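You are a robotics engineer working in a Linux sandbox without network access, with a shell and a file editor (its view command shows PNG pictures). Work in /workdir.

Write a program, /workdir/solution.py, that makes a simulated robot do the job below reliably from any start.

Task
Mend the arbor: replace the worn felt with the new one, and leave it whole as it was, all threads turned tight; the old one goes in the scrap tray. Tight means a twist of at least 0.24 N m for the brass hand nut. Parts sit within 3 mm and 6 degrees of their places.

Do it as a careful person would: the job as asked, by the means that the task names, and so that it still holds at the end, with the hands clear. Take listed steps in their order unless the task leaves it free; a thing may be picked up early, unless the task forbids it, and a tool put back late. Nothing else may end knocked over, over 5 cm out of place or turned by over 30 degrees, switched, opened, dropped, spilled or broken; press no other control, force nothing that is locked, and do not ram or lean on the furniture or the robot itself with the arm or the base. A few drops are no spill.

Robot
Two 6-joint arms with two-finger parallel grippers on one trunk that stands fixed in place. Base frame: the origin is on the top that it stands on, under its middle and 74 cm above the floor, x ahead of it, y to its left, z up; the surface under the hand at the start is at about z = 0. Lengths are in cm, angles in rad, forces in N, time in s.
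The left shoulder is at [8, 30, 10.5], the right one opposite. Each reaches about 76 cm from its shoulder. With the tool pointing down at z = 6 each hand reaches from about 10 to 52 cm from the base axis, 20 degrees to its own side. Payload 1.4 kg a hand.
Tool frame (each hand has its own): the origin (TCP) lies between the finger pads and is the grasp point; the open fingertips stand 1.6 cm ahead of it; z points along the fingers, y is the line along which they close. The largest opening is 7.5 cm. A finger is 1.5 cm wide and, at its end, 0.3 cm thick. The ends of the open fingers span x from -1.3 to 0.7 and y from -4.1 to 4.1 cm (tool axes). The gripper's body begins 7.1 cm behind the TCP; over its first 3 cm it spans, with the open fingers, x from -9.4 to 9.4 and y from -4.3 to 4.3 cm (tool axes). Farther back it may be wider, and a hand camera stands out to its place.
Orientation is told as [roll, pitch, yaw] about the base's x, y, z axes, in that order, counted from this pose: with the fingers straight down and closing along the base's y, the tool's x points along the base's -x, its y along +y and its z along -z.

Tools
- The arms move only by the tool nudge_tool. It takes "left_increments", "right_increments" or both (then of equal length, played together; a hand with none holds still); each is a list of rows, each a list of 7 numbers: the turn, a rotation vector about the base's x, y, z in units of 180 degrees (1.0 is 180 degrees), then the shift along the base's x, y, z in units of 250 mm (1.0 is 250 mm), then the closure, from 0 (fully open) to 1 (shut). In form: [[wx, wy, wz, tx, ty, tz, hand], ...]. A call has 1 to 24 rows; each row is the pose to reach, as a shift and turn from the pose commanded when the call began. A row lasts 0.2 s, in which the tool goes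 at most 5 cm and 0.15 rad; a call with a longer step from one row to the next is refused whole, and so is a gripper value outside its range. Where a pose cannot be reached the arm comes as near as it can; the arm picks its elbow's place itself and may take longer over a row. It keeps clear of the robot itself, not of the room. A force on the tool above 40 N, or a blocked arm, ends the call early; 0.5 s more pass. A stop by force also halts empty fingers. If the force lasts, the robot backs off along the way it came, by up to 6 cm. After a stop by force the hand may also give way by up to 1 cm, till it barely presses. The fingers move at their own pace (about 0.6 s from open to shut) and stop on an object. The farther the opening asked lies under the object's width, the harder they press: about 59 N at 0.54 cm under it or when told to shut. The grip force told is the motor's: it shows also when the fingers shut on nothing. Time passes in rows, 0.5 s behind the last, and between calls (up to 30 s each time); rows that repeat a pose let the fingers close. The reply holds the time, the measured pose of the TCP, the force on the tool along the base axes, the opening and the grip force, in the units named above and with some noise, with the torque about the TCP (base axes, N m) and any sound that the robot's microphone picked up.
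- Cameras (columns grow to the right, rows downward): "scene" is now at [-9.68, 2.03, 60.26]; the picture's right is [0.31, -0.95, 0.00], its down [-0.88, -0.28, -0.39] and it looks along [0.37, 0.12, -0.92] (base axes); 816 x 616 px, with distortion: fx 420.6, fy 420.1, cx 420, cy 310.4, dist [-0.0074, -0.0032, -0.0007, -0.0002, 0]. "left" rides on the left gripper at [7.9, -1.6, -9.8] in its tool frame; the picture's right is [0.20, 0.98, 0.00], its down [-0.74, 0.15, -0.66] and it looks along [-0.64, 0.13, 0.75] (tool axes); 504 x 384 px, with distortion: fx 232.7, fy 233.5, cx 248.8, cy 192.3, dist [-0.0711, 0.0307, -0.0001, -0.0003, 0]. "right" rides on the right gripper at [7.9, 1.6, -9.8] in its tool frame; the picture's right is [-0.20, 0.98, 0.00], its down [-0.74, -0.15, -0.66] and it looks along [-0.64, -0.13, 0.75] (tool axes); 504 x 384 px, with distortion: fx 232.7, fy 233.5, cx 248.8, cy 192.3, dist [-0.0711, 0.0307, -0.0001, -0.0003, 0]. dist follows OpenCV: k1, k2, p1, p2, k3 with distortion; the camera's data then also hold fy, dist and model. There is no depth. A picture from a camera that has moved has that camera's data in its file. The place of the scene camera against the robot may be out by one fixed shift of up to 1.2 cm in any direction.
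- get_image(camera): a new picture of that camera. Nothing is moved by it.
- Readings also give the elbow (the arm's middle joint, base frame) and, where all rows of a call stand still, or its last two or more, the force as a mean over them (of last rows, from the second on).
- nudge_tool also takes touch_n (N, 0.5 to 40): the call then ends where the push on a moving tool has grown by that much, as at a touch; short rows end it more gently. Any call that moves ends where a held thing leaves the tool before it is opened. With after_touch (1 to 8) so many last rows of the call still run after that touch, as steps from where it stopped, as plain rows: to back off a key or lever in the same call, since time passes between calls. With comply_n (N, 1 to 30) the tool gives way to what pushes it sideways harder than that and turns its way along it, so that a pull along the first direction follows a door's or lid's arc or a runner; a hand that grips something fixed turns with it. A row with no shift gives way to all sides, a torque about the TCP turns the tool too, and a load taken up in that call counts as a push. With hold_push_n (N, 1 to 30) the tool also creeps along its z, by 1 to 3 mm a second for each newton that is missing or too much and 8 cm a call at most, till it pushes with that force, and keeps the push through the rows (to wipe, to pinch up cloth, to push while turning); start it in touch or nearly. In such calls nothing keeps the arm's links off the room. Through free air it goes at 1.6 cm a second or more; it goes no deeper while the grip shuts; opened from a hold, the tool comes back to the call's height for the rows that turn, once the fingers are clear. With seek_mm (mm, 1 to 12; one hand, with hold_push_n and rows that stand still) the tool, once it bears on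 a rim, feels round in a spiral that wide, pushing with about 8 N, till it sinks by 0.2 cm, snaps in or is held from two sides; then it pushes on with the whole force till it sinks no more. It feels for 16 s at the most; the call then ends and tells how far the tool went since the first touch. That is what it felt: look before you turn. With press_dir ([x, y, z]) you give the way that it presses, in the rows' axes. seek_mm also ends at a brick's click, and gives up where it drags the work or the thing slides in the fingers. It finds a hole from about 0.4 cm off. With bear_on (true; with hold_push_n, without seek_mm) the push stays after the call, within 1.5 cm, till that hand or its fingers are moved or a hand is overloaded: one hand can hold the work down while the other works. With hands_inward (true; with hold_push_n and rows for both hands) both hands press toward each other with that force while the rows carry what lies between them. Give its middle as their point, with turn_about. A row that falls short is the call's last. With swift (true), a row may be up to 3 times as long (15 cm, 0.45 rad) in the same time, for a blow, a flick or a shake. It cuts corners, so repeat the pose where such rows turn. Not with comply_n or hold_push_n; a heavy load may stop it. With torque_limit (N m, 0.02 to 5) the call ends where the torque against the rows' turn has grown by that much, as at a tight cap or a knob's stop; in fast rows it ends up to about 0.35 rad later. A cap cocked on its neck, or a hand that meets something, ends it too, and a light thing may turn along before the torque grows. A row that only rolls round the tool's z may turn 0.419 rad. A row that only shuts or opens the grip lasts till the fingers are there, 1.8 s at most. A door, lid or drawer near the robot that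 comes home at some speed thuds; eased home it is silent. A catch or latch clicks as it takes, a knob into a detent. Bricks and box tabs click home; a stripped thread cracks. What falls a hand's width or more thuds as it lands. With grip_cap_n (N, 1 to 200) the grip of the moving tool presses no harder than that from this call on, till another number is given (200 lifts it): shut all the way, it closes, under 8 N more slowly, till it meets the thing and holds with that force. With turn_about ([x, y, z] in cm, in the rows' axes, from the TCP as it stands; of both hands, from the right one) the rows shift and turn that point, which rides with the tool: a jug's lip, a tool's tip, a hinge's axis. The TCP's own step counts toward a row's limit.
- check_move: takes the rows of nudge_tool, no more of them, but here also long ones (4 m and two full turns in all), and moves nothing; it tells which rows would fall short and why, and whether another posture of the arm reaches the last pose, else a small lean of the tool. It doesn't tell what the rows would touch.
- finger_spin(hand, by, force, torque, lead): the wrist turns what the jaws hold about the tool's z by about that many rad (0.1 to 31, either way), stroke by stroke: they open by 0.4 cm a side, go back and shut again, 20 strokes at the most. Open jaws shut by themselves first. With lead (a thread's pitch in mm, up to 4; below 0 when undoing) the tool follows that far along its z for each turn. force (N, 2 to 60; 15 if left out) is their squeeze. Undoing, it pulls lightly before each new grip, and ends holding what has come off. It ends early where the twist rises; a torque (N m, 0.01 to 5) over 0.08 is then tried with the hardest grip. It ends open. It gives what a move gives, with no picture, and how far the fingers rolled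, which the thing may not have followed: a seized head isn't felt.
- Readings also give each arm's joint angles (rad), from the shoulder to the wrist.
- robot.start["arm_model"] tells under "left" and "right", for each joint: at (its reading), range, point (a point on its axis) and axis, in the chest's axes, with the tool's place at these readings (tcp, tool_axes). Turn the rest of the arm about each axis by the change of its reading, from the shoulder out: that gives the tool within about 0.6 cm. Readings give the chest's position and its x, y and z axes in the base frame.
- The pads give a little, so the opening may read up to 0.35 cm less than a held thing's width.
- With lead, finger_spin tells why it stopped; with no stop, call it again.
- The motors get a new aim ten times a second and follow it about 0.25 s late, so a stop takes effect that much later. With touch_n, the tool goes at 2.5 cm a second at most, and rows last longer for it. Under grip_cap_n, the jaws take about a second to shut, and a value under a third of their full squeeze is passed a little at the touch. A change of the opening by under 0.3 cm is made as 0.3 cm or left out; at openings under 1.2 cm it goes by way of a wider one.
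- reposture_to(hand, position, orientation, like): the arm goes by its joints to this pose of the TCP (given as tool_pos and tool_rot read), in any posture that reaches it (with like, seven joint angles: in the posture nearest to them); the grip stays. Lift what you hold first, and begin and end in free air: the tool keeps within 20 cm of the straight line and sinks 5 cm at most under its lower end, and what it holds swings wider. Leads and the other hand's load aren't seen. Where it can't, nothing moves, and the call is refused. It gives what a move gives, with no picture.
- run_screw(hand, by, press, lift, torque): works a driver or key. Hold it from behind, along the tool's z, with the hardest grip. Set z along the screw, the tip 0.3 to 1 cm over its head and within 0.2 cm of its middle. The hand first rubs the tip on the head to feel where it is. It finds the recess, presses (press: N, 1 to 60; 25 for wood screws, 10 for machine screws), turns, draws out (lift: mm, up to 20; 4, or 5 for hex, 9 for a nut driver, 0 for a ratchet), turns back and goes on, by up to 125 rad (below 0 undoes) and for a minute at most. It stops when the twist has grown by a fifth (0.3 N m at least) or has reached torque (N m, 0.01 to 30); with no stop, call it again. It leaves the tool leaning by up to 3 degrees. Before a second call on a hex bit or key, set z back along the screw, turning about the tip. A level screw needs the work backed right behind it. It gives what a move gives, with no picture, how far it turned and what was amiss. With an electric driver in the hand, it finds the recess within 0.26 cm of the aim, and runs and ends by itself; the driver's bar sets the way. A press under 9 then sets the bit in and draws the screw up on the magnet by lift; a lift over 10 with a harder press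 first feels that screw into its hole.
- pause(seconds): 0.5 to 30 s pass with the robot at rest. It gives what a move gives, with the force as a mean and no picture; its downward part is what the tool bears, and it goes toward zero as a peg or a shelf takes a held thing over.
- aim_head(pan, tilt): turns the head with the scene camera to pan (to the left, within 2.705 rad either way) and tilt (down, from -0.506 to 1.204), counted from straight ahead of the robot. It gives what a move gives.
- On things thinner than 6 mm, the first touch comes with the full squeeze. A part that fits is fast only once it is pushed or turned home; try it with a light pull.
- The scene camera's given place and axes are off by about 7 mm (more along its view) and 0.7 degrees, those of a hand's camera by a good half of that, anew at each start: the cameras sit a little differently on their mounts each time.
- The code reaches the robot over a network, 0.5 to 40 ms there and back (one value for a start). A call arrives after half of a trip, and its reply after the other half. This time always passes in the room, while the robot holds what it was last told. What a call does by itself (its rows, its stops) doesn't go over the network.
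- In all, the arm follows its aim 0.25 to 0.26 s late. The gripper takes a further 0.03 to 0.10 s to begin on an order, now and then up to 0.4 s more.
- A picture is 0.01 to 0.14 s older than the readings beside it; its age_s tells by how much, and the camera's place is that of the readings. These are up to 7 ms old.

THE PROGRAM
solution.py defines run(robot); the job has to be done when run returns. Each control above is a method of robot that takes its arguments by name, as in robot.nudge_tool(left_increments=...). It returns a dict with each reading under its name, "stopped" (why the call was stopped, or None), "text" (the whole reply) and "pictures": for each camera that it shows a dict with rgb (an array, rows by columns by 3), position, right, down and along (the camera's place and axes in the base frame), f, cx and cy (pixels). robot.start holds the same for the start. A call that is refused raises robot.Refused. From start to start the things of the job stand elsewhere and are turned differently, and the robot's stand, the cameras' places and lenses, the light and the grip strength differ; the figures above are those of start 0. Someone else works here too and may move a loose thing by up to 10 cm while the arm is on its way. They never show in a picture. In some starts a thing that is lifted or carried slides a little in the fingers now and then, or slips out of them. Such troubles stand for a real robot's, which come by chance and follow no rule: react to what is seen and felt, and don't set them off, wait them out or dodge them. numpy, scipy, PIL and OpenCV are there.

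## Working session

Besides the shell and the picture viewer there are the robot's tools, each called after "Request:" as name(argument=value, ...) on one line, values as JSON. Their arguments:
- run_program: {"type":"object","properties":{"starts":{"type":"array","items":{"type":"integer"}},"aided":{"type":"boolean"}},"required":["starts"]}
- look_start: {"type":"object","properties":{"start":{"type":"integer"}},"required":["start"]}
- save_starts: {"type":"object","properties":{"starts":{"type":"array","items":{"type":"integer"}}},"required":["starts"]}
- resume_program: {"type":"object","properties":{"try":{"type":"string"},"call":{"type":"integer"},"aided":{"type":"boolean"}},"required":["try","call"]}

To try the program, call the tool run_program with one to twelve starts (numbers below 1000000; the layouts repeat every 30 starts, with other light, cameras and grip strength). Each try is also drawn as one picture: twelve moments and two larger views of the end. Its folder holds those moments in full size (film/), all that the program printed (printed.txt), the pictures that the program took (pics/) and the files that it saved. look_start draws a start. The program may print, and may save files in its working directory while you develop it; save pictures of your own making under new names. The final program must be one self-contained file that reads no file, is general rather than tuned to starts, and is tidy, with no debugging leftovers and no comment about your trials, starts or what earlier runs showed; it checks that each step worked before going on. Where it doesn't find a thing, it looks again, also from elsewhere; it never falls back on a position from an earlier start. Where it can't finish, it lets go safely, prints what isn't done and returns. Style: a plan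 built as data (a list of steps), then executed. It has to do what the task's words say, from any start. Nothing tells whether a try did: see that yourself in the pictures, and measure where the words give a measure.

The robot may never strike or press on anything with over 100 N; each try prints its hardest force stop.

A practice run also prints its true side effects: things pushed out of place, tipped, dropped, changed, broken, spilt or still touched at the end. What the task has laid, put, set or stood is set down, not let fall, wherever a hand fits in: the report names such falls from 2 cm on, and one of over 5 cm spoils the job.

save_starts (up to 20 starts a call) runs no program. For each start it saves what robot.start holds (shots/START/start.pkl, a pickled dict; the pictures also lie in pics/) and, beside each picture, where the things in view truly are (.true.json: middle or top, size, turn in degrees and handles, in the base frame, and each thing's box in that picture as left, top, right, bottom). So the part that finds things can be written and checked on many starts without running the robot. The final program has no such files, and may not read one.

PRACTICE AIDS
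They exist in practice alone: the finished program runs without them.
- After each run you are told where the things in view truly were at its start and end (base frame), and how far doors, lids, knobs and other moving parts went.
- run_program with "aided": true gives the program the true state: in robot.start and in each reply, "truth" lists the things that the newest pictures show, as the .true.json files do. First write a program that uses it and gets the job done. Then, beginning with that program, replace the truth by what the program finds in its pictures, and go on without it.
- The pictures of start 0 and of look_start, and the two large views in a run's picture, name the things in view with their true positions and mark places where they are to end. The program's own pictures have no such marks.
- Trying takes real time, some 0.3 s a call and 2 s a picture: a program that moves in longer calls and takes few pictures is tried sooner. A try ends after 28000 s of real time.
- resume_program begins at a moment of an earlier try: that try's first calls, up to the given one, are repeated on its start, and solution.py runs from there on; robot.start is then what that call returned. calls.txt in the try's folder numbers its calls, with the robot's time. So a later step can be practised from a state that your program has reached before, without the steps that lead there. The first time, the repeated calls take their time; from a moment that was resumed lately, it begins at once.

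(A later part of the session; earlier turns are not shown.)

```bash
cd /workdir; ls; wc -l src/*; cat dev/build.sh; ls runs | tail -20
```

```text
dev
pics
runs
shots
solution.py
src
start0
v
  267 src/10_geometry.py
  208 src/20_vision.py
  132 src/25_find.py
  198 src/30_arm.py
  140 src/40_route.py
  592 src/50_job.py
   42 src/60_plan.py
 1579 total
#!/bin/bash
# build.sh [experiment]: sources (+ experiment) + wrapper -> solution.py ; build.sh final: sources only
cd /workdir
if [ "$1" = final ]; then cat src/*.py > solution.py; elif [ -n "$1" ]; then cat src/[1-5]*.py dev/$1.py dev/wrap.py > solution.py; else cat src/*.py dev/wrap.py > solution.py; fi
python3 -m py_compile solution.py && wc -l solution.py; rm -rf __pycache__
037_start28
037_start5
038_start22
039_start13
039_start17
039_start19
039_start20
039_start22
039_start23
039_start24
039_start26
039_start27
039_start29
039_start3
039_start8
040_start17
040_start20
040_start22
041_start20
042_start20
```

```bash
cd /workdir; cat src/10_geometry.py src/20_vision.py
```

```text
"""Replace the worn felt on the polishing arbor. Lengths in cm, angles in rad, forces in N."""
from collections import namedtuple
from contextlib import suppress
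from copy import copy
from functools import cached_property
from itertools import product

import cv2
import numpy as np
from scipy.sparse.csgraph import dijkstra
from scipy.spatial.transform import Rotation

# ---------------------------------------------------------------- shapes

Colour = namedtuple('Colour', 'tint tolerance')  # as View.tint gives it, less the mat's
MAT = Colour((-0.1, 0., 0.), (0.6, 0.07, 0.09))
BRASS = Colour((-0.2, 0.38, -0.58), (1.1, 0.2, 0.28))
STEEL = Colour((0.3, 0.17, 0.125), (1.3, 0.09, 0.09))
SOOT = Colour((-0.95, 0.22, 0.), (0.8, 0.12, 0.12))
CREAM = Colour((0.7, 0.21, -0.01), (0.6, 0.1, 0.11))
PAPER = Colour((0.7, 0.18, 0.06), (0.45, 0.08, 0.08))
ORANGE = Colour((-0.3, 0.93, -0.85), (1.2, 0.38, 0.8))
BLUE = Colour((-0.2, -0.04, 0.21), (0.6, 0.1, 0.11))

Part = namedtuple('Part', 'name colour radius height wall boss hole seat grip_depth soft')
NUT = Part('brass hand nut', BRASS, 1.825, 1.9, 1.38, 1.16, 0.63, 12.0, 1.45, False)
FLANGE = Part('steel flange', STEEL, 2.135, 1.1, 1.03, 0, 0.625, 10.9, 0.85, False)
WORN_FELT = Part('worn felt', SOOT, 2.91, 2.5, 2.44, 0, 0.64, 8.4, 1.8, True)
NEW_FELT = Part('new felt', CREAM, 2.91, 2.5, 2.44, 0, 0.64, 8.4, 1.8, True)
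RIM_BEVEL, HOLE_BEVEL, KNURL = 0.07, 0.11, 0.07

PLATE = np.array([4.5, 5.5, 1.22])
BOLT_X, BOLT_Y, BOLT_RADIUS, BOLT_LOW, BOLT_TOP = 3.3, 4.3, 0.675, 1.39, 1.54
COLLAR_RADIUS, COLLAR_TOP = 2.25, 5.56
SPINDLE_RADIUS, SPINDLE_TOP = 0.58, 13.4
THREAD_PITCH = 0.175
TRAY = np.array([6.5, 6.0, 3.0])
TRAY_FLOOR = 0.4
LEAFLET_HALF_WIDTH, LEAFLET_STRUT_HALF_WIDTH, LEAFLET_LENGTH, LEAFLET_LEAN = 21., 15., 29.7, 0.47
MAST = (4., 5.), (6., 5.), (10.3, 3.7), (60., 2.2)  # heights and radii of the head's mast
SHOULDER = (15.5, 5.5), (20., 2.5)
ARM_FOOT = np.array([0, 7, 5.7]), 4.5  # with the room that the robot keeps round it

OPENING = 7.5
FINGER_REACH = 1.6
FINGER_EDGE = np.array([[-4.39, 0.18, -2.66], [-0.66, -0.04, 1.36], [0.51, 0.01, 1.58],
                        [0.54, 0.28, 1.60], [0.59, 0.74, -1.19], [0.60, 2.51, -5.43]])
SIDEWAYS, UP = np.eye(3)[1:]
TOOL_DOWN = np.diag([-1., 1., -1.])


class Pose(namedtuple('Pose', 'p R')):
    """A rigid placement: position p and axes R (columns)."""

    def __matmul__(self, other):
        return Pose(self.p + self.R @ other.p, self.R @ other.R)

    def __call__(self, points):
        return np.asarray(points, float) @ self.R.T + self.p

    @property
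    def inverse(self):
        return Pose(-self.R.T @ self.p, self.R.T)

    def moved(self, shift, turn=(0, 0, 0), pivot=None):
        pivot = self.p if pivot is None else pivot
        R = rotation(turn)
        return Pose(pivot + R @ (self.p - pivot) + shift, R @ self.R)

    def way_to(self, other):
        return other.p - self.p, Rotation.from_matrix(other.R @ self.R.T).as_rotvec()


def rotation(vector):
    return Rotation.from_rotvec(vector).as_matrix()


def square_up(matrix):
    u, _, vt = np.linalg.svd(matrix)
    return u @ vt


def upright(position, yaw=0.):
    return Pose(np.array(position, float), rotation(yaw * UP))


def pointing_down(yaw, lean=0.):
    """Tool axes for fingers that point down, but for a lean about the line along which they close."""
    return rotation(np.multiply.outer(yaw, UP)) @ TOOL_DOWN @ rotation(np.multiply.outer(lean, SIDEWAYS))


def tilt_in(axes, direction):
    """How far a direction is tilted, about the tool's y, from pointing back along the fingers."""
    local = direction @ axes
    return np.arctan2(-local[..., 0], -local[..., 2])


def levelled(pose, height=0.):
    return upright([*pose.p[:2], height], heading(pose.R[:, 0]))


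def heading(vector):
    return np.arctan2(vector[..., 1], vector[..., 0])


def unit(vectors):
    return vectors / (np.linalg.norm(vectors, axis=-1, keepdims=True) + 1e-12)


def wrap(angle):
    return (angle + np.pi) % (2 * np.pi) - np.pi


def line(a, b, n):
    a, b = np.array(a, float), np.array(b, float)
    share = (np.arange(n) + 0.5) / n
    return np.c_[a + share[:, None] * (b - a), np.tile(unit(b - a), (n, 1))]


def circle(x, y, z, radius, n):
    angle = np.linspace(0, 2 * np.pi, n, endpoint=False)
    c, s, zero = np.cos(angle), np.sin(angle), np.zeros(n)
    return np.c_[x + radius * c, y + radius * s, z + zero, -s, c, zero]


def rectangle(x, y, z, n, corner=0.):
    sides = [line([k * x, corner - y, z], [k * x, y - corner, z], n) for k in (-1, 1)]
    return np.vstack(sides + [line([corner - x, k * y, z], [x - corner, k * y, z], n) for k in (-1, 1)])


def grid(xs, ys, step, z=0.):
    x, y = np.meshgrid(np.arange(xs[0], xs[1] + 1e-6, step), np.arange(ys[0], ys[1] + 1e-6, step))
    return np.c_[x.ravel(), y.ravel(), np.full(x.size, z)]


def flanks(low, high, radius, eye, n):
    """The two lines along which an upright cylinder ends as seen from the eye."""
    half = np.arccos(min(1, radius / np.hypot(*eye[:2])))
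    ends = [radius * np.array([np.cos(a), np.sin(a)]) for a in heading(eye) + np.array([-half, half])]
    return np.vstack([line([*end, low], [*end, high], n) for end in ends])


def unhidden(edges, eye, solids):
    """The edge points (rows of place and direction) that no cylinder (x, y, low, high, radius) hides."""
    point = edges[:, :3]
    ray = eye - point
    ray[:, 2] = np.where(np.abs(ray[:, 2]) < 1e-6, 1e-6, ray[:, 2])
    seen = np.ones(len(point), bool)
    for x, y, low, high, radius in solids:
        ends = np.clip((np.array([[low + 0.04], [high - 0.04]]) - point[:, 2]) / ray[:, 2], 0, 1)
        first, last = ends.min(0), ends.max(0)
        off = point[:, :2] - [x, y]
        nearest = np.clip(-(off * ray[:, :2]).sum(1) / ((ray[:, :2] ** 2).sum(1) + 1e-9), first, last)
        seen &= (last == first) | (np.linalg.norm(off + nearest[:, None] * ray[:, :2], axis=1) > radius - 0.04)
    return edges[seen]


def middle_of(part, pose):
    return pose(-part.wall / 2 * UP)


def rims_of(part, pose, shares=(1,)):
    rims = (0, part.radius), (-part.wall, part.radius), (-part.height, part.boss or part.radius)
    return pose(np.vstack([circle(0, 0, z, share * radius, 16)[:, :3] for z, radius in rims for share in shares]))


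def turned_over(part, pose):
    return pose.moved(0, np.pi * pose.R[:, 1], middle_of(part, pose))


def wall_edges(part, top, eye):
    """The edges of a part's outer wall, and the solid that this wall is."""
    low, high = top - part.wall, top - RIM_BEVEL
    edges = [circle(0, 0, high, part.radius, 64), circle(0, 0, low, part.radius, 56), flanks(low, high, part.radius, eye, int(2 * part.wall))]
    return np.vstack(edges), (0, 0, low, high, part.radius)


def hole_edges(part, top, eye):
    """The near mouth of a part's hole, and what shows of the far one."""
    near, far = sorted((top - HOLE_BEVEL, top - part.height + HOLE_BEVEL), key=lambda z: abs(eye[2] - z))
    if abs(eye[2] - near) < 0.25 * np.hypot(*eye[:2]):
        return np.zeros((0, 6))
    mouth, end = (circle(0, 0, z, part.hole, 20) for z in (near, far))
    at_mouth = end[:, :2] + (eye[:2] - end[:, :2]) * (near - far) / (eye[2] - far)
    return np.vstack([mouth, end[np.linalg.norm(at_mouth, axis=1) < part.hole - 0.15]])


def part_outline(part, squash=1.):
    """Outline of a loose part about the middle of its top face, squashed along its y."""
    def outline(eye):
        knurl_shows = part is NUT and unit(eye)[2] < 0.5
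        edges, wall = wall_edges(part._replace(radius=part.radius - KNURL * knurl_shows), 0, eye)
        boss = 0, 0, -part.height, -part.wall, part.boss
        if part.boss:
            edges = np.vstack([edges, circle(0, 0, RIM_BEVEL - part.height, part.boss, 48)])
        return np.vstack([unhidden(edges, eye, [wall, boss]), hole_edges(part, 0, eye)]) * np.tile([1, squash, 1], 2)
    return outline


def lying_outline(part):
    """The same for a part on the bench. The flange's polished wall mirrors the mat, so only its face shows from above."""
    face = np.vstack([circle(0, 0, -RIM_BEVEL, part.radius, 56), circle(0, 0, -HOLE_BEVEL, part.hole + 0.03, 28)])
    return lambda eye: face if part is FLANGE and eye[2] > 0.4 * np.hypot(*eye[:2]) else part_outline(part)(eye)


def arbor_outline(stack, low=0., high=np.inf):
    """Outline of the arbor about the foot of its axis; stack maps its parts to the heights of their tops."""
    stack = dict(stack)

    def outline(eye):
        x, y, z = PLATE
        edges = [circle(0, 0, COLLAR_TOP, COLLAR_RADIUS, 40), rectangle(x, y, z, 15, 0.7)]
        solids = [(0, 0, z, 3, 2.6), (0, 0, 3, COLLAR_TOP, COLLAR_RADIUS), (0, 0, COLLAR_TOP, 7.8, 1.3),
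                  (0, 0, 7.8, NEW_FELT.seat, FLANGE.radius), (0, 0, NEW_FELT.seat, 13, SPINDLE_RADIUS)]
        for bolt in product((-BOLT_X, BOLT_X), (-BOLT_Y, BOLT_Y)):
            edges += [circle(*bolt, top, BOLT_RADIUS, 12) for top in (BOLT_LOW, BOLT_TOP)]
            solids.append((*bolt, z, BOLT_TOP, BOLT_RADIUS))
        for wall, solid in (wall_edges(part, top, eye) for part, top in stack.items()):
            edges.append(wall)
            solids.append(solid)
        if not stack:
            edges.append(circle(0, 0, NEW_FELT.seat, FLANGE.radius, 56))
        if NUT not in stack:
            bare = max([NEW_FELT.seat, *stack.values()])
            edges += [circle(0, 0, SPINDLE_TOP, 0.53, 16), flanks(bare, 13, SPINDLE_RADIUS, eye, 6)]
        edges = unhidden(np.vstack(edges), eye, solids)
        if NUT in stack:
            edges = np.vstack([edges, hole_edges(NUT, stack[NUT], eye)])
        return edges[(edges[:, 2] >= low) & (edges[:, 2] <= high)]
    return outline


def mast_outline(eye):
    rim = circle(0, 0, *MAST[0], 64)
    return rim[rim[:, 0] > -3.5]


def tray_outline(eye):
    return rectangle(*TRAY, 24, 1.2)


def on_leaflet(across, up):
    """A point of the leaflet's face, from the middle of its foot; the leaflet leans back along x."""
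    return [up * np.sin(LEAFLET_LEAN), across, up * np.cos(LEAFLET_LEAN)]


def leaflet_corners(margin=0.):
    half, low, high = LEAFLET_HALF_WIDTH + margin, -margin, LEAFLET_LENGTH + margin
    return np.array([on_leaflet(*corner) for corner in ((-half, low), (half, low), (half, high), (-half, high))])


def leaflet_border(margin=0., n=30):
    corners = leaflet_corners(margin)
    return np.vstack([line(a, b, n) for a, b in zip(corners, np.roll(corners, 1, 0))])


def leaflet_face():
    return np.array([on_leaflet(*point[:2]) for point in grid((-LEAFLET_HALF_WIDTH, LEAFLET_HALF_WIDTH), (0, LEAFLET_LENGTH), 0.7)])


def finger_outline(gap):
    pieces = []
    for side in (-1, 1):
        corner = (FINGER_EDGE + [0, gap / 2, 0]) * [1, side, 1]
        pieces += [line(a, b, n) for a, b, n in zip(corner, corner[1:], (24, 5, 2, 12, 18))]
    return lambda eye: np.vstack(pieces)


# ---------------------------------------------------------------- seeing

Fit = namedtuple('Fit', 'pose support count')
GAMMA = 2.


def camera_pose(picture):
    axes = np.array([picture['right'], picture['down'], picture['along']], float).T
    return Pose(np.array(picture['position'], float), square_up(axes))


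class View:
    """A picture with the place of its camera."""

    def __init__(self, picture, pose=None, mat=None):
        self.picture, self.rgb, self.mat = picture, np.ascontiguousarray(picture['rgb']), mat
        self.pose = camera_pose(picture) if pose is None else pose
        self.focal = np.array([picture['f'], picture.get('fy', picture['f'])], float)
        self.centre = np.array([picture['cx'], picture['cy']], float)
        self.dist = np.array(picture.get('dist', np.zeros(5)), float)
        self.open = np.zeros(self.rgb.shape[:2], np.uint8)
        self.open[3:-3, 3:-3] = 1

    def from_pose(self, pose):
        other = copy(self)
        other.pose = pose
        return other

    def pixel(self, points):
        local = (np.asarray(points, float) - self.pose.p) @ self.pose.R
        x, y = (np.clip(local[..., i] / np.maximum(local[..., 2], 1e-3), -2.5, 2.5) for i in (0, 1))
        k1, k2, p1, p2, k3 = self.dist
        r2 = np.minimum(x * x + y * y, 2.5)
        scale = 1 + r2 * (k1 + r2 * (k2 + r2 * k3))
        return self.centre + self.focal * np.stack([x * scale + 2 * p1 * x * y + p2 * (r2 + 2 * x * x),
                                                    y * scale + p1 * (r2 + 2 * y * y) + 2 * p2 * x * y], -1)

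    def sample(self, image, pixels):
        pixels = pixels.astype(np.float32)
        return cv2.remap(image, pixels[..., 0], pixels[..., 1], cv2.INTER_LINEAR)

    def shows(self, pixels):
        u, v = np.moveaxis(np.round(pixels).astype(int), -1, 0)
        return self.open[np.clip(v, 0, self.open.shape[0] - 1), np.clip(u, 0, self.open.shape[1] - 1)] > 0

    def in_field(self, points):
        local = self.pose.inverse(points)
        return points[np.abs(local[:, :2]).max(1) < 2 * local[:, 2]]

    def cover(self, points, margin=2, convex=True):
        """Leave out what the body with these corners hides."""
        corners = np.round(self.pixel(points[self.pose.inverse(points)[:, 2] > 0.5])).astype(np.int32)
        if len(corners) > 2:
            corners = cv2.convexHull(corners) if convex else corners
            cv2.fillPoly(self.open, [corners], 0)
            cv2.polylines(self.open, [corners], True, 0, 2 * margin + 1)

    @cached_property
    def tint(self):
        """Log brightness, red against green, and blue against green."""
        red, green, blue = cv2.split(np.log(cv2.GaussianBlur(self.rgb.astype(np.float32), (0, 0), 0.7) + 4))
        return np.dstack([(red + green + blue) / 3, red - green, blue - green])

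    def commonest_tint(self, points):
        pixels = self.pixel(points)
        tints = self.sample(self.tint, pixels[self.shows(pixels)][:, None])[:, 0]
        alike = np.abs(tints[::7, None, 1:] - tints[:, 1:]).max(2) < 0.03
        return np.median(tints[alike[alike.sum(1).argmax()]], 0)

    @cached_property
    def gradient(self):
        light = (self.rgb.astype(np.float32) / 255) ** GAMMA
        red, green, blue = cv2.split(cv2.GaussianBlur(light, (0, 0), 0.6))
        grey = (red + green + blue) / 3
        channels = np.dstack([grey, 1.5 * (red - green), 1.5 * (blue - (red + green) / 2)])
        level = 8 * GAMMA * (cv2.GaussianBlur(grey, (0, 0), 9) + 0.02)[..., None]
        return [cv2.Sobel(channels, cv2.CV_32F, dx, 1 - dx) / level for dx in (1, 0)]

    def edge_strength(self, pixels, normals):
        gx, gy = (self.sample(g, pixels) for g in self.gradient)
        nx, ny = normals.T[:, :, None, None].astype(np.float32)
        return np.maximum(np.linalg.norm(gx * nx + gy * ny, axis=2) - 0.7 * np.linalg.norm(gy * nx - gx * ny, axis=2), 0)

    def trace(self, outline, pose):
        """The outline's visible points, with their pixels and normals in the picture."""
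        edges = outline(pose.inverse(self.pose.p))
        points = pose(edges[:, :3])
        pixels = self.pixel(points)
        along = unit(self.pixel(points + 0.01 * edges[:, 3:] @ pose.R.T) - pixels)
        seen = self.shows(pixels)
        return points[seen], pixels[seen], np.c_[-along[:, 1], along[:, 0]][seen]

    def nearest_edges(self, pixels, normals, reach):
        """For each point: how far along its normal the likeliest edge lies, and how clear that edge is."""
        steps = np.arange(-reach, reach + 0.01, 0.5)
        across = pixels[:, None] + steps[None, :, None] * normals[:, None]
        aside = np.c_[-normals[:, 1], normals[:, 0]][:, None]
        edge = sum(self.edge_strength(across + k * aside, normals) for k in (-1, 0, 1)) / 3
        inner = edge[:, 1:-1]
        score = ((inner >= edge[:, :-2]) & (inner > edge[:, 2:])) * np.sqrt(inner) * np.exp(-1.4 * (steps[1:-1] / reach) ** 2)
        best, rows = score.argmax(1) + 1, np.arange(len(pixels))
        a, b, c = (edge[rows, best + k] for k in (-1, 0, 1))
        offset = steps[best] + 0.25 * np.clip((a - c) / np.minimum(a - 2 * b + c, -1e-9), -1, 1)
        return offset, (score.max(1) > 0) * np.clip((b - 0.012) / 0.03, 0, 1)

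    def slide(self, outline, pose, radius):
        """The shift of the outline in the picture that suits the edges best, and its score."""
        _, pixels, normals = self.trace(outline, pose)
        if len(pixels) < 12:
            return np.zeros(2), 0.
        span = np.arange(-radius, radius + 1.)
        shifts = np.stack(np.meshgrid(span, span), -1).reshape(-1, 2)
        score = np.minimum(self.edge_strength(pixels[:, None] + shifts, normals), 0.06).mean(0) / 0.06
        return shifts[score.argmax()], score.max()

    def slid(self, outline, pose, radius):
        shift, score = self.slide(outline, pose, radius)
        depth = self.pose.inverse(self.trace(outline, pose)[0].mean(0))[2] if score else 0.
        return pose.moved(self.pose.R[:, :2] @ (shift / self.focal * depth)), score

    def jacobian(self, points, pivot):
        """Change of the points' pixels with a shift and a turn about the pivot."""
        moves = [np.broadcast_to(axis, points.shape) for axis in np.eye(3)] + [np.cross(axis, points - pivot) for axis in np.eye(3)]
        return np.stack([(self.pixel(points + 1e-4 * move) - self.pixel(points)) / 1e-4 for move in moves], -1)

    def fit(self, outline, expected, spread, start=None, pivot=None, reaches=(4, 3, 2, 2)):
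        """Lay an outline on the picture's edges; spread is how far its shift and turn may be from the expected."""
        pivot = expected.p if pivot is None else pivot
        pose = expected if start is None else start
        prior = np.diag(1 / np.asarray(spread, float) ** 2)
        for reach in reaches:
            points, pixels, normals = self.trace(outline, pose)
            if len(points) < 12:
                return Fit(pose, 0., len(points))
            offset, clear = self.nearest_edges(pixels, normals, reach)
            hub = (pose @ expected.inverse)(pivot)
            astray = np.r_[hub - pivot, expected.way_to(pose)[1]]
            slope = np.einsum('ni,nij->nj', normals, self.jacobian(points, hub))
            step = np.zeros(6)
            for width in (reach, reach / 2, reach / 3, reach / 4):
                weighted = slope.T * clear / (1 + ((offset - slope @ step) / width) ** 2) ** 2
                step = np.linalg.solve(weighted @ slope + prior, weighted @ offset - prior @ astray)
            pose = pose.moved(step[:3], step[3:], hub)
        return Fit(pose, float(np.mean((clear > 0.3) & (np.abs(offset - slope @ step) < 0.9))), len(points))


class Patches(View):
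    """A view whose picture tells how like one colour each pixel is."""

    def __init__(self, view, colour):
        self.likeness = np.exp(-0.5 * (((view.tint - view.mat - colour.tint) / colour.tolerance) ** 4).sum(2)).astype(np.float32)
        super().__init__({**view.picture, 'rgb': np.dstack([255 * self.likeness] * 3)}, view.pose)
        self.open = view.open

    def share(self, points):
        """The mean likeness over each row of points, of which half at least should be in sight."""
        pixels = self.pixel(points)
        seen = self.shows(pixels)
        return (self.sample(self.likeness, pixels) * seen).sum(1) / np.maximum(seen.sum(1), points.shape[1] / 2)

    def filling(self, corners):
        """How much greater the likeness is on the body with these corners than round it."""
        body = cv2.fillConvexPoly(np.zeros_like(self.open), cv2.convexHull(np.round(self.pixel(corners)).astype(np.int32)), 1)
        near, far = (cv2.dilate(body, np.ones((size, size), np.uint8)) for size in (3, 13))
        return cv2.mean(self.likeness, body & self.open)[0] - cv2.mean(self.likeness, (far - near) & self.open)[0]


def spread(shift, tilt, yaw=None, height=None):
    return [shift, shift, shift if height is None else height, tilt, tilt, tilt if yaw is None else yaw]


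def fit_arbor_afresh(view, stack, expected):
    """Find the arbor's plate and its top separately, then fit the whole."""
    plate, top = arbor_outline(stack, high=2), arbor_outline(stack, low=8)
    tries = [(view.slide(plate, pose, 14), pose) for pose in (expected.moved(0, turn * UP) for turn in np.linspace(-0.15, 0.15, 7))]
    (plate_shift, _), pose = max(tries, key=lambda found: found[0][1])
    hub = pose([0, 0, SPINDLE_TOP])
    slopes, shifts = [], []
    for outline, shift in ((plate, plate_shift), (top, view.slide(top, pose, 30)[0])):
        points = view.trace(outline, pose)[0][::6]
        slopes.append(view.jacobian(points, hub).reshape(-1, 6))
        shifts.append(np.tile(shift, len(points)))
    slope, shift = np.vstack(slopes), np.concatenate(shifts)
    loose = spread(1., 0.08)
    step = np.linalg.solve(slope.T @ slope / 9 + np.diag(1 / np.square(loose)), slope.T @ shift / 9)
    return view.fit(arbor_outline(stack), pose, loose, pose.moved(step[:3], step[3:], hub), hub, (6, 5, 4, 3, 2, 2))


def cover_hand(view, tool, gap):
    for side in (-1, 1):
        corner = np.vstack([FINGER_EDGE, [[0.6, 2.7, -7], [-8, 0, -7]]])
        view.cover(tool((corner + [0, gap / 2, 0]) * [1, side, 1]), convex=False)
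    view.cover(tool([[x, y, z] for x in (-9, 1) for y in (-6.4, 6.4) for z in (-6.2, -9)]))


def cover_part(view, part, pose):
    view.cover(pose(np.vstack([circle(0, 0, z, part.radius, 24)[:, :3] for z in (0, -part.wall)])))


def fit_camera_mount(picture, told, gap):
    """The hand camera's place on the tool, from where the fingers show in its picture."""
    view, fingers, tool = View(picture, told), finger_outline(gap), upright([0, 0, 0])
    guesses = [view.slid(fingers, tool.moved(depth * told.R[:, 2]), 24) for depth in np.linspace(-1.8, 1.8, 13)]
    guesses.sort(key=lambda guess: -guess[1])
    fits = [view.fit(fingers, tool, spread(0.4, 0.006), guess, told.p, (6, 4, 3, 2, 2)) for guess, _ in guesses[:3]]
    best = max(fits, key=lambda fit: fit.support)
    return best._replace(pose=best.pose.inverse @ told)
```

```bash
cd /workdir; cat src/25_find.py
```

```text
Looks = namedtuple('Looks', 'colour inside outside outline yaws step least')
Attitude = namedtuple('Attitude', 'tilts play least_agreement least_shown')
FLAT = Attitude([0.], spread(0.7, 0.01, height=0.3), 0.95, 0.45)
ON_EDGE = Attitude([np.pi / 2], spread(0.7, 0.02, 0.25, 0.3), 1.1, 0.7)
LEANING = Attitude([0.25, 0.6, 1.], spread(0.7, 0.15, height=0.3), 1.15, 0.7)
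BENCH = (-4., 42.), (-24., 41.)


def arbor_looks(stack):
    x, y, z = PLATE
    return Looks(BLUE, rectangle(x - 0.6, y - 0.6, z, 6), rectangle(x + 1, y + 1, z / 2, 6), arbor_outline(stack),
                 np.radians(np.arange(-90, 90, 10)), 0.6, 0.55)


TRAY_LOOKS = Looks(ORANGE, rectangle(*(TRAY - [0.6, 0.6, 0]), 8, 0.5), rectangle(*(TRAY + [0.8, 0.8, 0]), 8), tray_outline,
                   np.radians(np.arange(-90, 90, 10)), 0.6, 0.55)
LEAFLET_LOOKS = Looks(PAPER, leaflet_border(-1., 10), leaflet_border(1.2, 10), lambda eye: leaflet_border(),
                      np.radians(np.arange(-60, 61, 4)), 1., 0.4)


def peaks(places, scores):
    """The numbers of the few best places that lie well apart."""
    scores = scores.copy()
    for _ in range(5):
        if np.any(scores > 0.3):
            best = scores.argmax()
            yield best
            scores[np.linalg.norm(places - places[best], axis=1) < 2.5] = 0


def likely_places(view, looks, area):
    """Level poses in this area of the bench at which the picture has the thing's colour, the best first."""
    places, patches = grid(*area, looks.step), Patches(view, looks.colour)
    scores = np.zeros((len(looks.yaws), len(places)))
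    for score, yaw in zip(scores, looks.yaws):
        for sign, points in ((1, looks.inside), (-1, looks.outside)):
            score += sign * patches.share(places[:, None] + upright([0, 0, 0], yaw)(points[:, :3]))
    for best in peaks(places, scores.max(0)):
        yield upright(places[best], looks.yaws[scores[:, best].argmax()]), scores[:, best].max()


def find(view, looks, area):
    """The level pose of a thing in this area of the bench, or None."""
    best, best_score = None, 2 * looks.least
    for guess, score in likely_places(view, looks, area):
        start = view.slid(looks.outline, guess, 8)[0]
        fit = view.fit(looks.outline, guess, spread(2 * looks.step, 0.01, 0.15, 0.3), start, reaches=(5, 4, 3, 2, 2))
        if fit.support > looks.least and fit.count >= 40 and fit.support + score > best_score:
            best, best_score = levelled(fit.pose), fit.support + score
    return best


def blobs(view, part, area, taken):
    """Places at which the picture has a patch of about a part's size, however the part may lie."""
    places = grid(*area, 0.35, part.height / 2)
    for other, room in (([0, 0, 0], MAST[0][1] + 1), *((place, 2) for place in taken)):
        places = places[apart(places, other) > room]
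    places = places[view.shows(view.pixel(places))]
    if not len(places):
        return places
    ray = unit(places - view.pose.p)
    across = unit(np.cross(ray, view.pose.R[:, 1]))
    facing = np.stack([across, np.cross(ray, across)], 1)
    core, body, beside = (view.share(places[:, None] + circle(0, 0, 0, share * part.radius, 12)[:, :2] @ facing)
                          for share in (0.48, 0.8, 1.35))
    return places[list(peaks(places, (core + body) / 2 - beside))]


def brought_down(part, pose, eye):
    """The pose, moved along the line of sight until the part rests on the mat."""
    ray = eye - middle_of(part, pose)
    return pose.moved(-ray / ray[2] * rims_of(part, pose)[:, 2].min())


def lay_outline(view, patches, part, place, attitude):
    """Fits for a part that shows at this place and lies in this attitude, any way round and either way up.

    A tilted outline is first laid on the patch of the part's colour, which has fewer edges to mislead it.
    """
    outline, eye, flat = lying_outline(part), view.pose.p, attitude is FLAT
    reach = int(np.clip(0.4 * view.focal[0] * part.radius / np.linalg.norm(place - eye), 5, 14))
    yaws = np.linspace(0, 2 * np.pi, 1 if flat else 12, endpoint=False)
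    axes = [rotation(yaw * UP) @ rotation(tilt * SIDEWAYS) for yaw in yaws for tilt in attitude.tilts]
    guesses = [brought_down(part, Pose(place + part.wall / 2 * R[:, 2], R), eye) for R in axes]
    starts = [brought_down(part, (view if flat else patches).slid(outline, guess, reach)[0], eye) for guess in guesses]
    for start in sorted(starts, key=lambda start: -patches.filling(rims_of(part, start)))[:6]:
        middle = middle_of(part, start)
        rough = start if flat else patches.fit(outline, start, attitude.play, None, middle, (8, 6, 4)).pose
        fit = view.fit(outline, start, attitude.play, rough, middle, (4, 3, 2, 2))
        yield fit
        if part.boss:
            yield view.fit(outline, brought_down(part, turned_over(part, fit.pose), eye), attitude.play, None, middle, (4, 3, 2, 2))


def merit_of(fit, patches, part, attitude):
    """How well a fit agrees with the picture and with the mat under it; 0 if not well enough."""
    rims, facing = rims_of(part, fit.pose), unit(fit.pose.inverse(patches.pose.p))[2]
    face = fit.pose(circle(0, 0, 0 if facing > 0 else -part.wall, 0.75 * part.radius, 16)[:, :3])
    agreement, shown = fit.support + patches.filling(rims), patches.shows(patches.pixel(rims)).mean()
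    if fit.support < 0.5 or agreement < attitude.least_agreement or shown < attitude.least_shown:
        return 0
    if not part.boss and (patches.share(face[None])[0] < 0.3 or abs(facing) < 0.3 and attitude is not FLAT):
        return 0  # only its face tells a plain disc from other things
    return agreement + 0.25 * min(0, rims[:, 2].min() + 0.25) + 0.05 * (part.boss > 0 > facing) - 0.05 * (attitude is not FLAT)


def find_part(view, part, area, taken, props, attitudes=(FLAT, ON_EDGE, LEANING)):
    """The pose of a loose part in this area of the bench, or None. Props are the solids that it could lean on."""
    patches = Patches(view, part.colour)
    best, best_merit = None, 0
    for attitude, place in product(attitudes, blobs(patches, part, area, taken)):
        if attitude is not FLAT and best and best.support > 0.85:
            break
        if attitude is not LEANING or min(distance(solid, place) for solid in props) < part.radius + 1:
            for fit in lay_outline(view, patches, part, place, attitude):
                merit = merit_of(fit, patches, part, attitude)
                if merit > best_merit:
                    best, best_merit = fit, merit
    if not best:
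        return None
    pose = brought_down(part, best.pose, view.pose.p) if rims_of(part, best.pose)[:, 2].min() < 0 else best.pose
    return pose if part.boss or pose.R[2, 2] > 0 else turned_over(part, pose)


def apart(a, b):
    return np.linalg.norm((np.asarray(a) - b)[..., :2], axis=-1)


def around(place, reach):
    return tuple((middle - reach, middle + reach) for middle in place[:2])
```

```bash
cd /workdir; cat src/30_arm.py src/40_route.py
```

```text
# ---------------------------------------------------------------- the left arm

class Trouble(Exception):
    """Something did not go as it should."""


class Slip(Trouble):
    """The part has left the fingers."""


class Askew(Trouble):
    """The part has to be laid down and taken anew."""


class OutOfReach(Trouble):
    """The hand cannot get to a place."""


def damped_solve(matrices, vectors):
    across = matrices.transpose(0, 2, 1)
    return np.linalg.solve(across @ matrices + 0.1 * np.eye(6), across @ vectors[..., None])[..., 0]


def in_steps(poses, length, angle):
    """The poses, with so many between them that no step shifts or turns by more than this."""
    path = poses[:1]
    for start, end in zip(poses, poses[1:]):
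        shift, turn = start.way_to(end)
        count = int(np.ceil(max(np.linalg.norm(shift) / length, np.linalg.norm(turn) / angle, 1e-6)))
        path += [start.moved(shift * k / count, turn * k / count) for k in range(1, count + 1)]
    return path


class Chain:
    """Kinematics of the arm, for many postures at once."""

    def __init__(self, start):
        model = start['arm_model']['left']
        chest = Pose(np.array(start['chest position']), np.array(start['chest axes']).T)
        self.used = np.linalg.norm(model['axis'], axis=1) > 0.5
        self.rest = np.array(model['at'])[self.used]
        self.low, self.high = np.array(model['range'])[self.used].T
        self.points = chest(model['point'])[self.used]
        axes = np.array(model['axis'])[self.used] @ chest.R.T
        self.axes = axes / np.linalg.norm(axes, axis=1, keepdims=True)
        self.tool = chest @ Pose(np.array(model['tcp']), square_up(np.array(model['tool_axes']).T))

    def forward(self, angles):
        """The tool's places and axes, and how they change with each joint."""
        shift, R = np.zeros((len(angles), 3)), np.tile(np.eye(3), (len(angles), 1, 1))
        points, axes = [], []
        for point, axis, angle in zip(self.points, self.axes, (angles - self.rest).T):
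            points.append(R @ point + shift)
            axes.append(R @ axis)
            R = R @ rotation(angle[:, None] * axis)
            shift = points[-1] - R @ point
        places = R @ self.tool.p + shift
        slopes = np.concatenate([np.cross(axes, places - points), axes], 2).transpose(1, 2, 0)
        return places, R @ self.tool.R, slopes

    def misfit(self, angles, places, axes):
        now, now_axes, slopes = self.forward(angles)
        return np.c_[places - now, Rotation.from_matrix(axes @ now_axes.transpose(0, 2, 1)).as_rotvec()], slopes

    def bearing(self, places):
        return heading(places - self.points[0])

    def inverse(self, places, axes, offsets=0., margin=-1.):
        """Joint angles for tool poses that point about downward, and whether they meet them.

        Where a joint comes within the margin of its end, the tool keeps its place and leans.
        """
        bearing, low, high = self.bearing(places), self.low + margin, self.high - margin
        angles = np.tile(self.rest, (len(places), 1))
        angles[:, 0], angles[:, 5] = -bearing, wrap(heading(-axes[:, :, 0]) - bearing)
        weight = np.repeat([1., 3.], 3)
        for _ in range(30):
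            error, slopes = self.misfit(angles + offsets, places, axes)
            slopes *= weight[:, None]
            step = damped_solve(slopes, error * weight)
            free = np.where(step > 0, angles < high, angles > low)
            step = damped_solve(slopes * free[:, None], error * weight)
            angles = np.clip(angles + step / np.maximum(1, np.abs(step).max(1, keepdims=True) / 0.5), low, high)
            if np.abs(step).max() < 1e-5:
                break
        return angles, (np.linalg.norm(error[:, :3], axis=1) < 0.1) & (np.linalg.norm(error[:, 3:], axis=1) < 0.15)


class Hand:
    """The left hand. Its poses are true ones: sightings of the arbor teach it how its readings are off."""
    DOUBT = np.r_[np.radians([1.5, 1.5, 1.5, 2.5, 2.5, 2.5]), 0.4, 0.4, 0.4]
    NOISE = np.repeat([0.08, 0.005], 3)
    DITHER = np.outer([12, 12, -9, -9, 6, 6, -4, -4, 2, 0], [1, 1, -1, 1, 1, 1]) / 1000
    ROWS = 24

    def __init__(self, robot):
        self.robot, self.chain = robot, Chain(robot.start)
        self.joint_offsets, self.base_offset, self.sightings = np.zeros(6), np.zeros(3), []
        self.take(robot.start)
        self.closure, self.mat = 1 - min(1, self.gap / OPENING), None
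        self.told_mount = self.mount = self.read.inverse @ camera_pose(robot.start['pictures']['left'])

    def take(self, reply):
        self.read = Pose(np.array(reply['left_tool_pos']), Rotation.from_euler('xyz', reply['left_tool_rot']).as_matrix() @ TOOL_DOWN)
        self.gap, self.force, self.moment = reply['left_finger_gap'], np.array(reply['left_force']), np.array(reply['left_moment'])

    @property
    def joints(self):
        return self.chain.inverse(self.read.p[None], self.read.R[None])[0]

    @property
    def tool(self):
        return self.tool_at(self.joints)

    def tool_at(self, joints):
        places, axes, _ = self.chain.forward(joints + self.joint_offsets)
        return Pose(places[0] + self.base_offset, axes[0])

    def joints_for(self, places, axes):
        """The joint readings at these poses, and whether they are within reach."""
        return self.chain.inverse(places - self.base_offset, axes, self.joint_offsets, 0.025)

    def nearest(self, pose):
        return self.tool_at(self.joints_for(pose.p[None], pose.R[None])[0])

    def as_read(self, poses, dither=False):
        """The readings at these poses. A dying shake of the joints at the end frees them of their friction."""
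        angles, _ = self.joints_for(np.array([pose.p for pose in poses]), np.array([pose.R for pose in poses]))
        if dither:
            angles = np.vstack([angles, angles[-1] + self.DITHER])
        return [Pose(*pose) for pose in zip(*self.chain.forward(angles)[:2])]

    def learn(self, true_tool):
        """Refit the offsets to all sightings, with this one of where the tool is now."""
        self.sightings.append((self.joints[0], *true_tool))
        angles, places, axes = (np.array(column) for column in zip(*self.sightings))
        trust = 1 / self.NOISE / max(1, len(angles) / 6) ** 0.5
        for _ in range(3):
            offsets = np.r_[self.joint_offsets, self.base_offset]
            error, slopes = self.chain.misfit(angles + self.joint_offsets, places - self.base_offset, axes)
            slopes = np.concatenate([slopes, np.tile(np.eye(6, 3), (len(angles), 1, 1))], 2)
            matrix = np.vstack([*(slopes * trust[:, None]), np.diag(1 / self.DOUBT)])
            offsets += np.linalg.lstsq(matrix, np.r_[(error * trust).ravel(), -offsets / self.DOUBT], rcond=None)[0]
            self.joint_offsets, self.base_offset = offsets[:6], offsets[6:]

    def picture(self):
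        picture = self.robot.get_image(camera='left')['pictures']['left']
        self.read = camera_pose(picture) @ self.told_mount.inverse
        return picture

    def look(self):
        """A new view from the hand, without what the hand itself hides."""
        view = View(self.picture(), self.tool @ self.mount, self.mat)
        cover_hand(view, self.tool, self.gap)
        return view

    def rows(self, origin, readings):
        ways = (origin.way_to(reading) for reading in readings)
        return [[*map(float, turn / np.pi), *map(float, shift / 25), float(self.closure)] for shift, turn in ways]

    def can_follow(self, poses):
        rows = self.rows(self.read, self.as_read(poses[::-1 - len(poses) // self.ROWS][::-1]))
        return 'fall short' not in self.robot.check_move(left_increments=rows)['text']

    def send(self, rows, **options):
        reply = self.robot.nudge_tool(left_increments=rows, **options)
        self.take(reply)
        if 'left the tool' in reply['text']:
            raise Slip('the part slipped out of the fingers')
        return reply['stopped']

    def follow(self, poses, pace=3., dither=False, **options):
        """Go through the poses in straight lines, at so many cm a row. Returns why it stopped early."""
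        path = in_steps([self.tool, *poses], pace, 0.144)
        readings = in_steps([self.read, *self.as_read(path[1:], dither)], 4.8, 0.149)
        for first in range(0, len(readings) - 1, self.ROWS):
            stopped = self.send(self.rows(readings[first], readings[first + 1:first + 1 + self.ROWS]), **options)
            if stopped:
                return stopped
        return None

    def go(self, *poses, **options):
        stopped = self.follow(poses, **options)
        if stopped:
            raise Trouble(f'the arm was stopped ({stopped})')

    def rise(self, height, **options):
        self.go(self.tool.moved(height * UP), **options)

    def shut(self, force):
        self.closure = 1.
        self.send(self.rows(self.read, [self.read]), grip_cap_n=force)

    def open(self, gap=OPENING):
        self.closure = 1 - min(1, gap / OPENING)
        self.send(self.rows(self.read, [self.read]))


# ---------------------------------------------------------------- keeping clear

Solid = namedtuple('Solid', 'pose half rounding')
WIDE_BERTH = 4.5
SEARCHES = (2.4, 500), (1.8, 1500), (1., 2000)  # margins, with the numbers of waypoints
TRAVEL_HEIGHTS = 7.5, 17.2
ROLL_LIMIT = 1.93
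LEVERS = np.array([1, 1, 1, 5, 10])


def post(place, height, radius):
    return Solid(upright([*place[:2], 0]), np.array([0, 0, height]), radius)


def box(pose, middle, half):
    return Solid(pose @ upright(middle), np.array(half, float), 0.)


BEYOND_BENCH = box(upright([0, BENCH[1][1] + 5, 0]), [20, 20, 0], [40, 20, 30])


def distance(solid, points):
    out = np.abs(solid.pose.inverse(points)) - solid.half
    beside = np.linalg.norm(np.maximum(out[..., :2], 0), axis=-1) + np.minimum(out[..., :2].max(-1), 0)
    return np.maximum(beside - solid.rounding, out[..., 2])


def hand_shape(gap):
    """Points on the fingers, the gripper's body and the camera, in the tool frame."""
    points = []
    for z in (1.6, 0.8, 0., -1.2, -2.7, -4., -5.2):
        far = np.interp(z, [-6.4, -2.7, 1.6], [-9.4, -4.4, -0.7])
        thick = np.interp(z, [-5.4, -1.2, 1.6], [2.5, 0.75, 0.3])
        points += [[x, side * (gap / 2 + y), z] for x in np.linspace(far, 0.6, 3) for y in (0, thick) for side in (-1, 1)]
    half = max(5., gap / 2 + 2.6)
    points += [[x, y, -6.4] for x in np.linspace(-9.4, 0.8, 6) for y in np.linspace(-half, half, 7)]
    points += list(rectangle(5.1, half, -10, 5)[:, :3] - [4.3, 0, 0])
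    points += [[8.8 + x, -1.8 + y, -10.8 + z] for x, y, z in product((-6, -4, -2, 0, 1.8), (-1.8, 0, 1.8), (-1.8, 1.8))]
    return np.array(points)


class Router:
    """Ways for the hand among solids. A station is x, y, z, the tool's roll against the arm's bearing, and its lean."""

    def __init__(self, hand, shape, solids):
        self.hand, self.shape, self.solids = hand, shape, solids

    def axes(self, stations):
        return pointing_down(self.hand.chain.bearing(stations[:, :3]) + stations[:, 3], stations[:, 4])

    def poses(self, stations):
        return [Pose(*pose) for pose in zip(stations[:, :3], self.axes(stations))]

    def station(self, pose):
        return np.r_[pose.p, wrap(heading(-pose.R[:, 0]) - self.hand.chain.bearing(pose.p)), np.arcsin(pose.R[2, 0])]

    def reachable(self, stations):
        return self.hand.joints_for(stations[:, :3], self.axes(stations))[1]

    def points(self, stations):
        return stations[:, None, :3] + self.shape @ self.axes(stations).transpose(0, 2, 1)

    def clearance(self, stations):
        points = self.points(stations)
        return np.min([distance(solid, points).min(1) for solid in self.solids], 0)

    @staticmethod
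    def apart(a, b):
        return np.linalg.norm((a - b) * LEVERS, axis=-1)

    def between(self, a, b, step):
        return np.linspace(a, b, 2 + int(self.apart(a, b) / step))[1:]

    def waypoints(self, ends, count):
        low, high = TRAVEL_HEIGHTS
        corners = [*ends[:, :2].min(0) - 9, low, -ROLL_LIMIT, 0], [*ends[:, :2].max(0) + 9, high, ROLL_LIMIT, 0]
        above = [[*end[:2], z, end[3], lean] for end in ends for z in np.linspace(low, high, 7) for lean in {0, end[4].round(1)}]
        beside = [np.r_[point[:3], end[3:]] for end in ends for radius in (3, 6) for point in circle(*end[:3], radius, 10)]
        stations = np.vstack([above, beside, np.linspace(*ends, 8)[1:-1], np.random.default_rng(0).uniform(*corners, (count, 5))])
        stations = stations[self.clearance(stations) > 0]
        return stations[self.reachable(stations)]

    def route(self, goal):
        """Poses along a short and roomy way to the goal, or None."""
        ends = np.array([self.station(self.hand.tool), goal])
        way = next(filter(None, (self.search(ends, *search) for search in SEARCHES)), None)
        return way and self.poses(np.vstack([self.between(a, b, 3.) for a, b in zip(way, way[1:])]))

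    def search(self, ends, margin, count):
        """Stations from one end to the other. Near the ends the way may be as tight as they are."""
        tight = self.clearance(ends) - 0.2

        def crowding(stations):
            room, from_ends = self.clearance(stations), self.apart(stations[:, None], ends)
            needed = np.minimum(margin, (tight + 0.15 * np.maximum(0, from_ends - 6)).min(1))
            return np.where(room < needed, np.inf, 1 + 40 * np.maximum(0, 1 - room / WIDE_BERTH) ** 4)

        def toll(a, b):
            stations = self.between(a, b, 1.)
            weight = crowding(stations).mean()
            if weight < np.inf and np.all(self.reachable(stations) | (self.apart(stations, ends[0]) < 3)):
                return self.apart(a, b) * weight
            return np.inf

        nodes = np.vstack([ends, self.waypoints(ends, count)])
        lengths, weights = self.apart(nodes[:, None], nodes), crowding(nodes)
        cost = np.where(lengths < 15, (1 + lengths + 0.05 * lengths ** 2) * (weights[:, None] + weights), np.inf)
        way = cheapest_way(cost, lambda a, b: toll(*nodes[[a, b]]) < np.inf)
        return way and straightened(list(nodes[way]), toll)


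def cheapest_way(cost, is_clear):
    """The nodes of the cheapest way from node 0 to node 1; a leg is checked only once a way would take it."""
    checked = set()
    for _ in range(200):
        before = dijkstra(cost, indices=1, return_predecessors=True)[1]
        if before[0] < 0:
            break
        way = [0]
        while way[-1] != 1:
            way.append(before[way[-1]])
        legs = set(zip(way, way[1:]))
        blocked = [leg for leg in legs - checked if not is_clear(*leg)]
        if not blocked:
            return way
        checked |= legs
        for a, b in blocked:
            cost[a, b] = cost[b, a] = np.inf
    return None


def straightened(way, toll):
    """The way without the corners that can be cut at no cost."""
    kept = way[:1]
    for corner, after in zip(way[1:], way[2:]):
        if toll(kept[-1], after) > 1.02 * (toll(kept[-1], corner) + toll(corner, after)):
            kept.append(corner)
    return kept + way[-1:]
```

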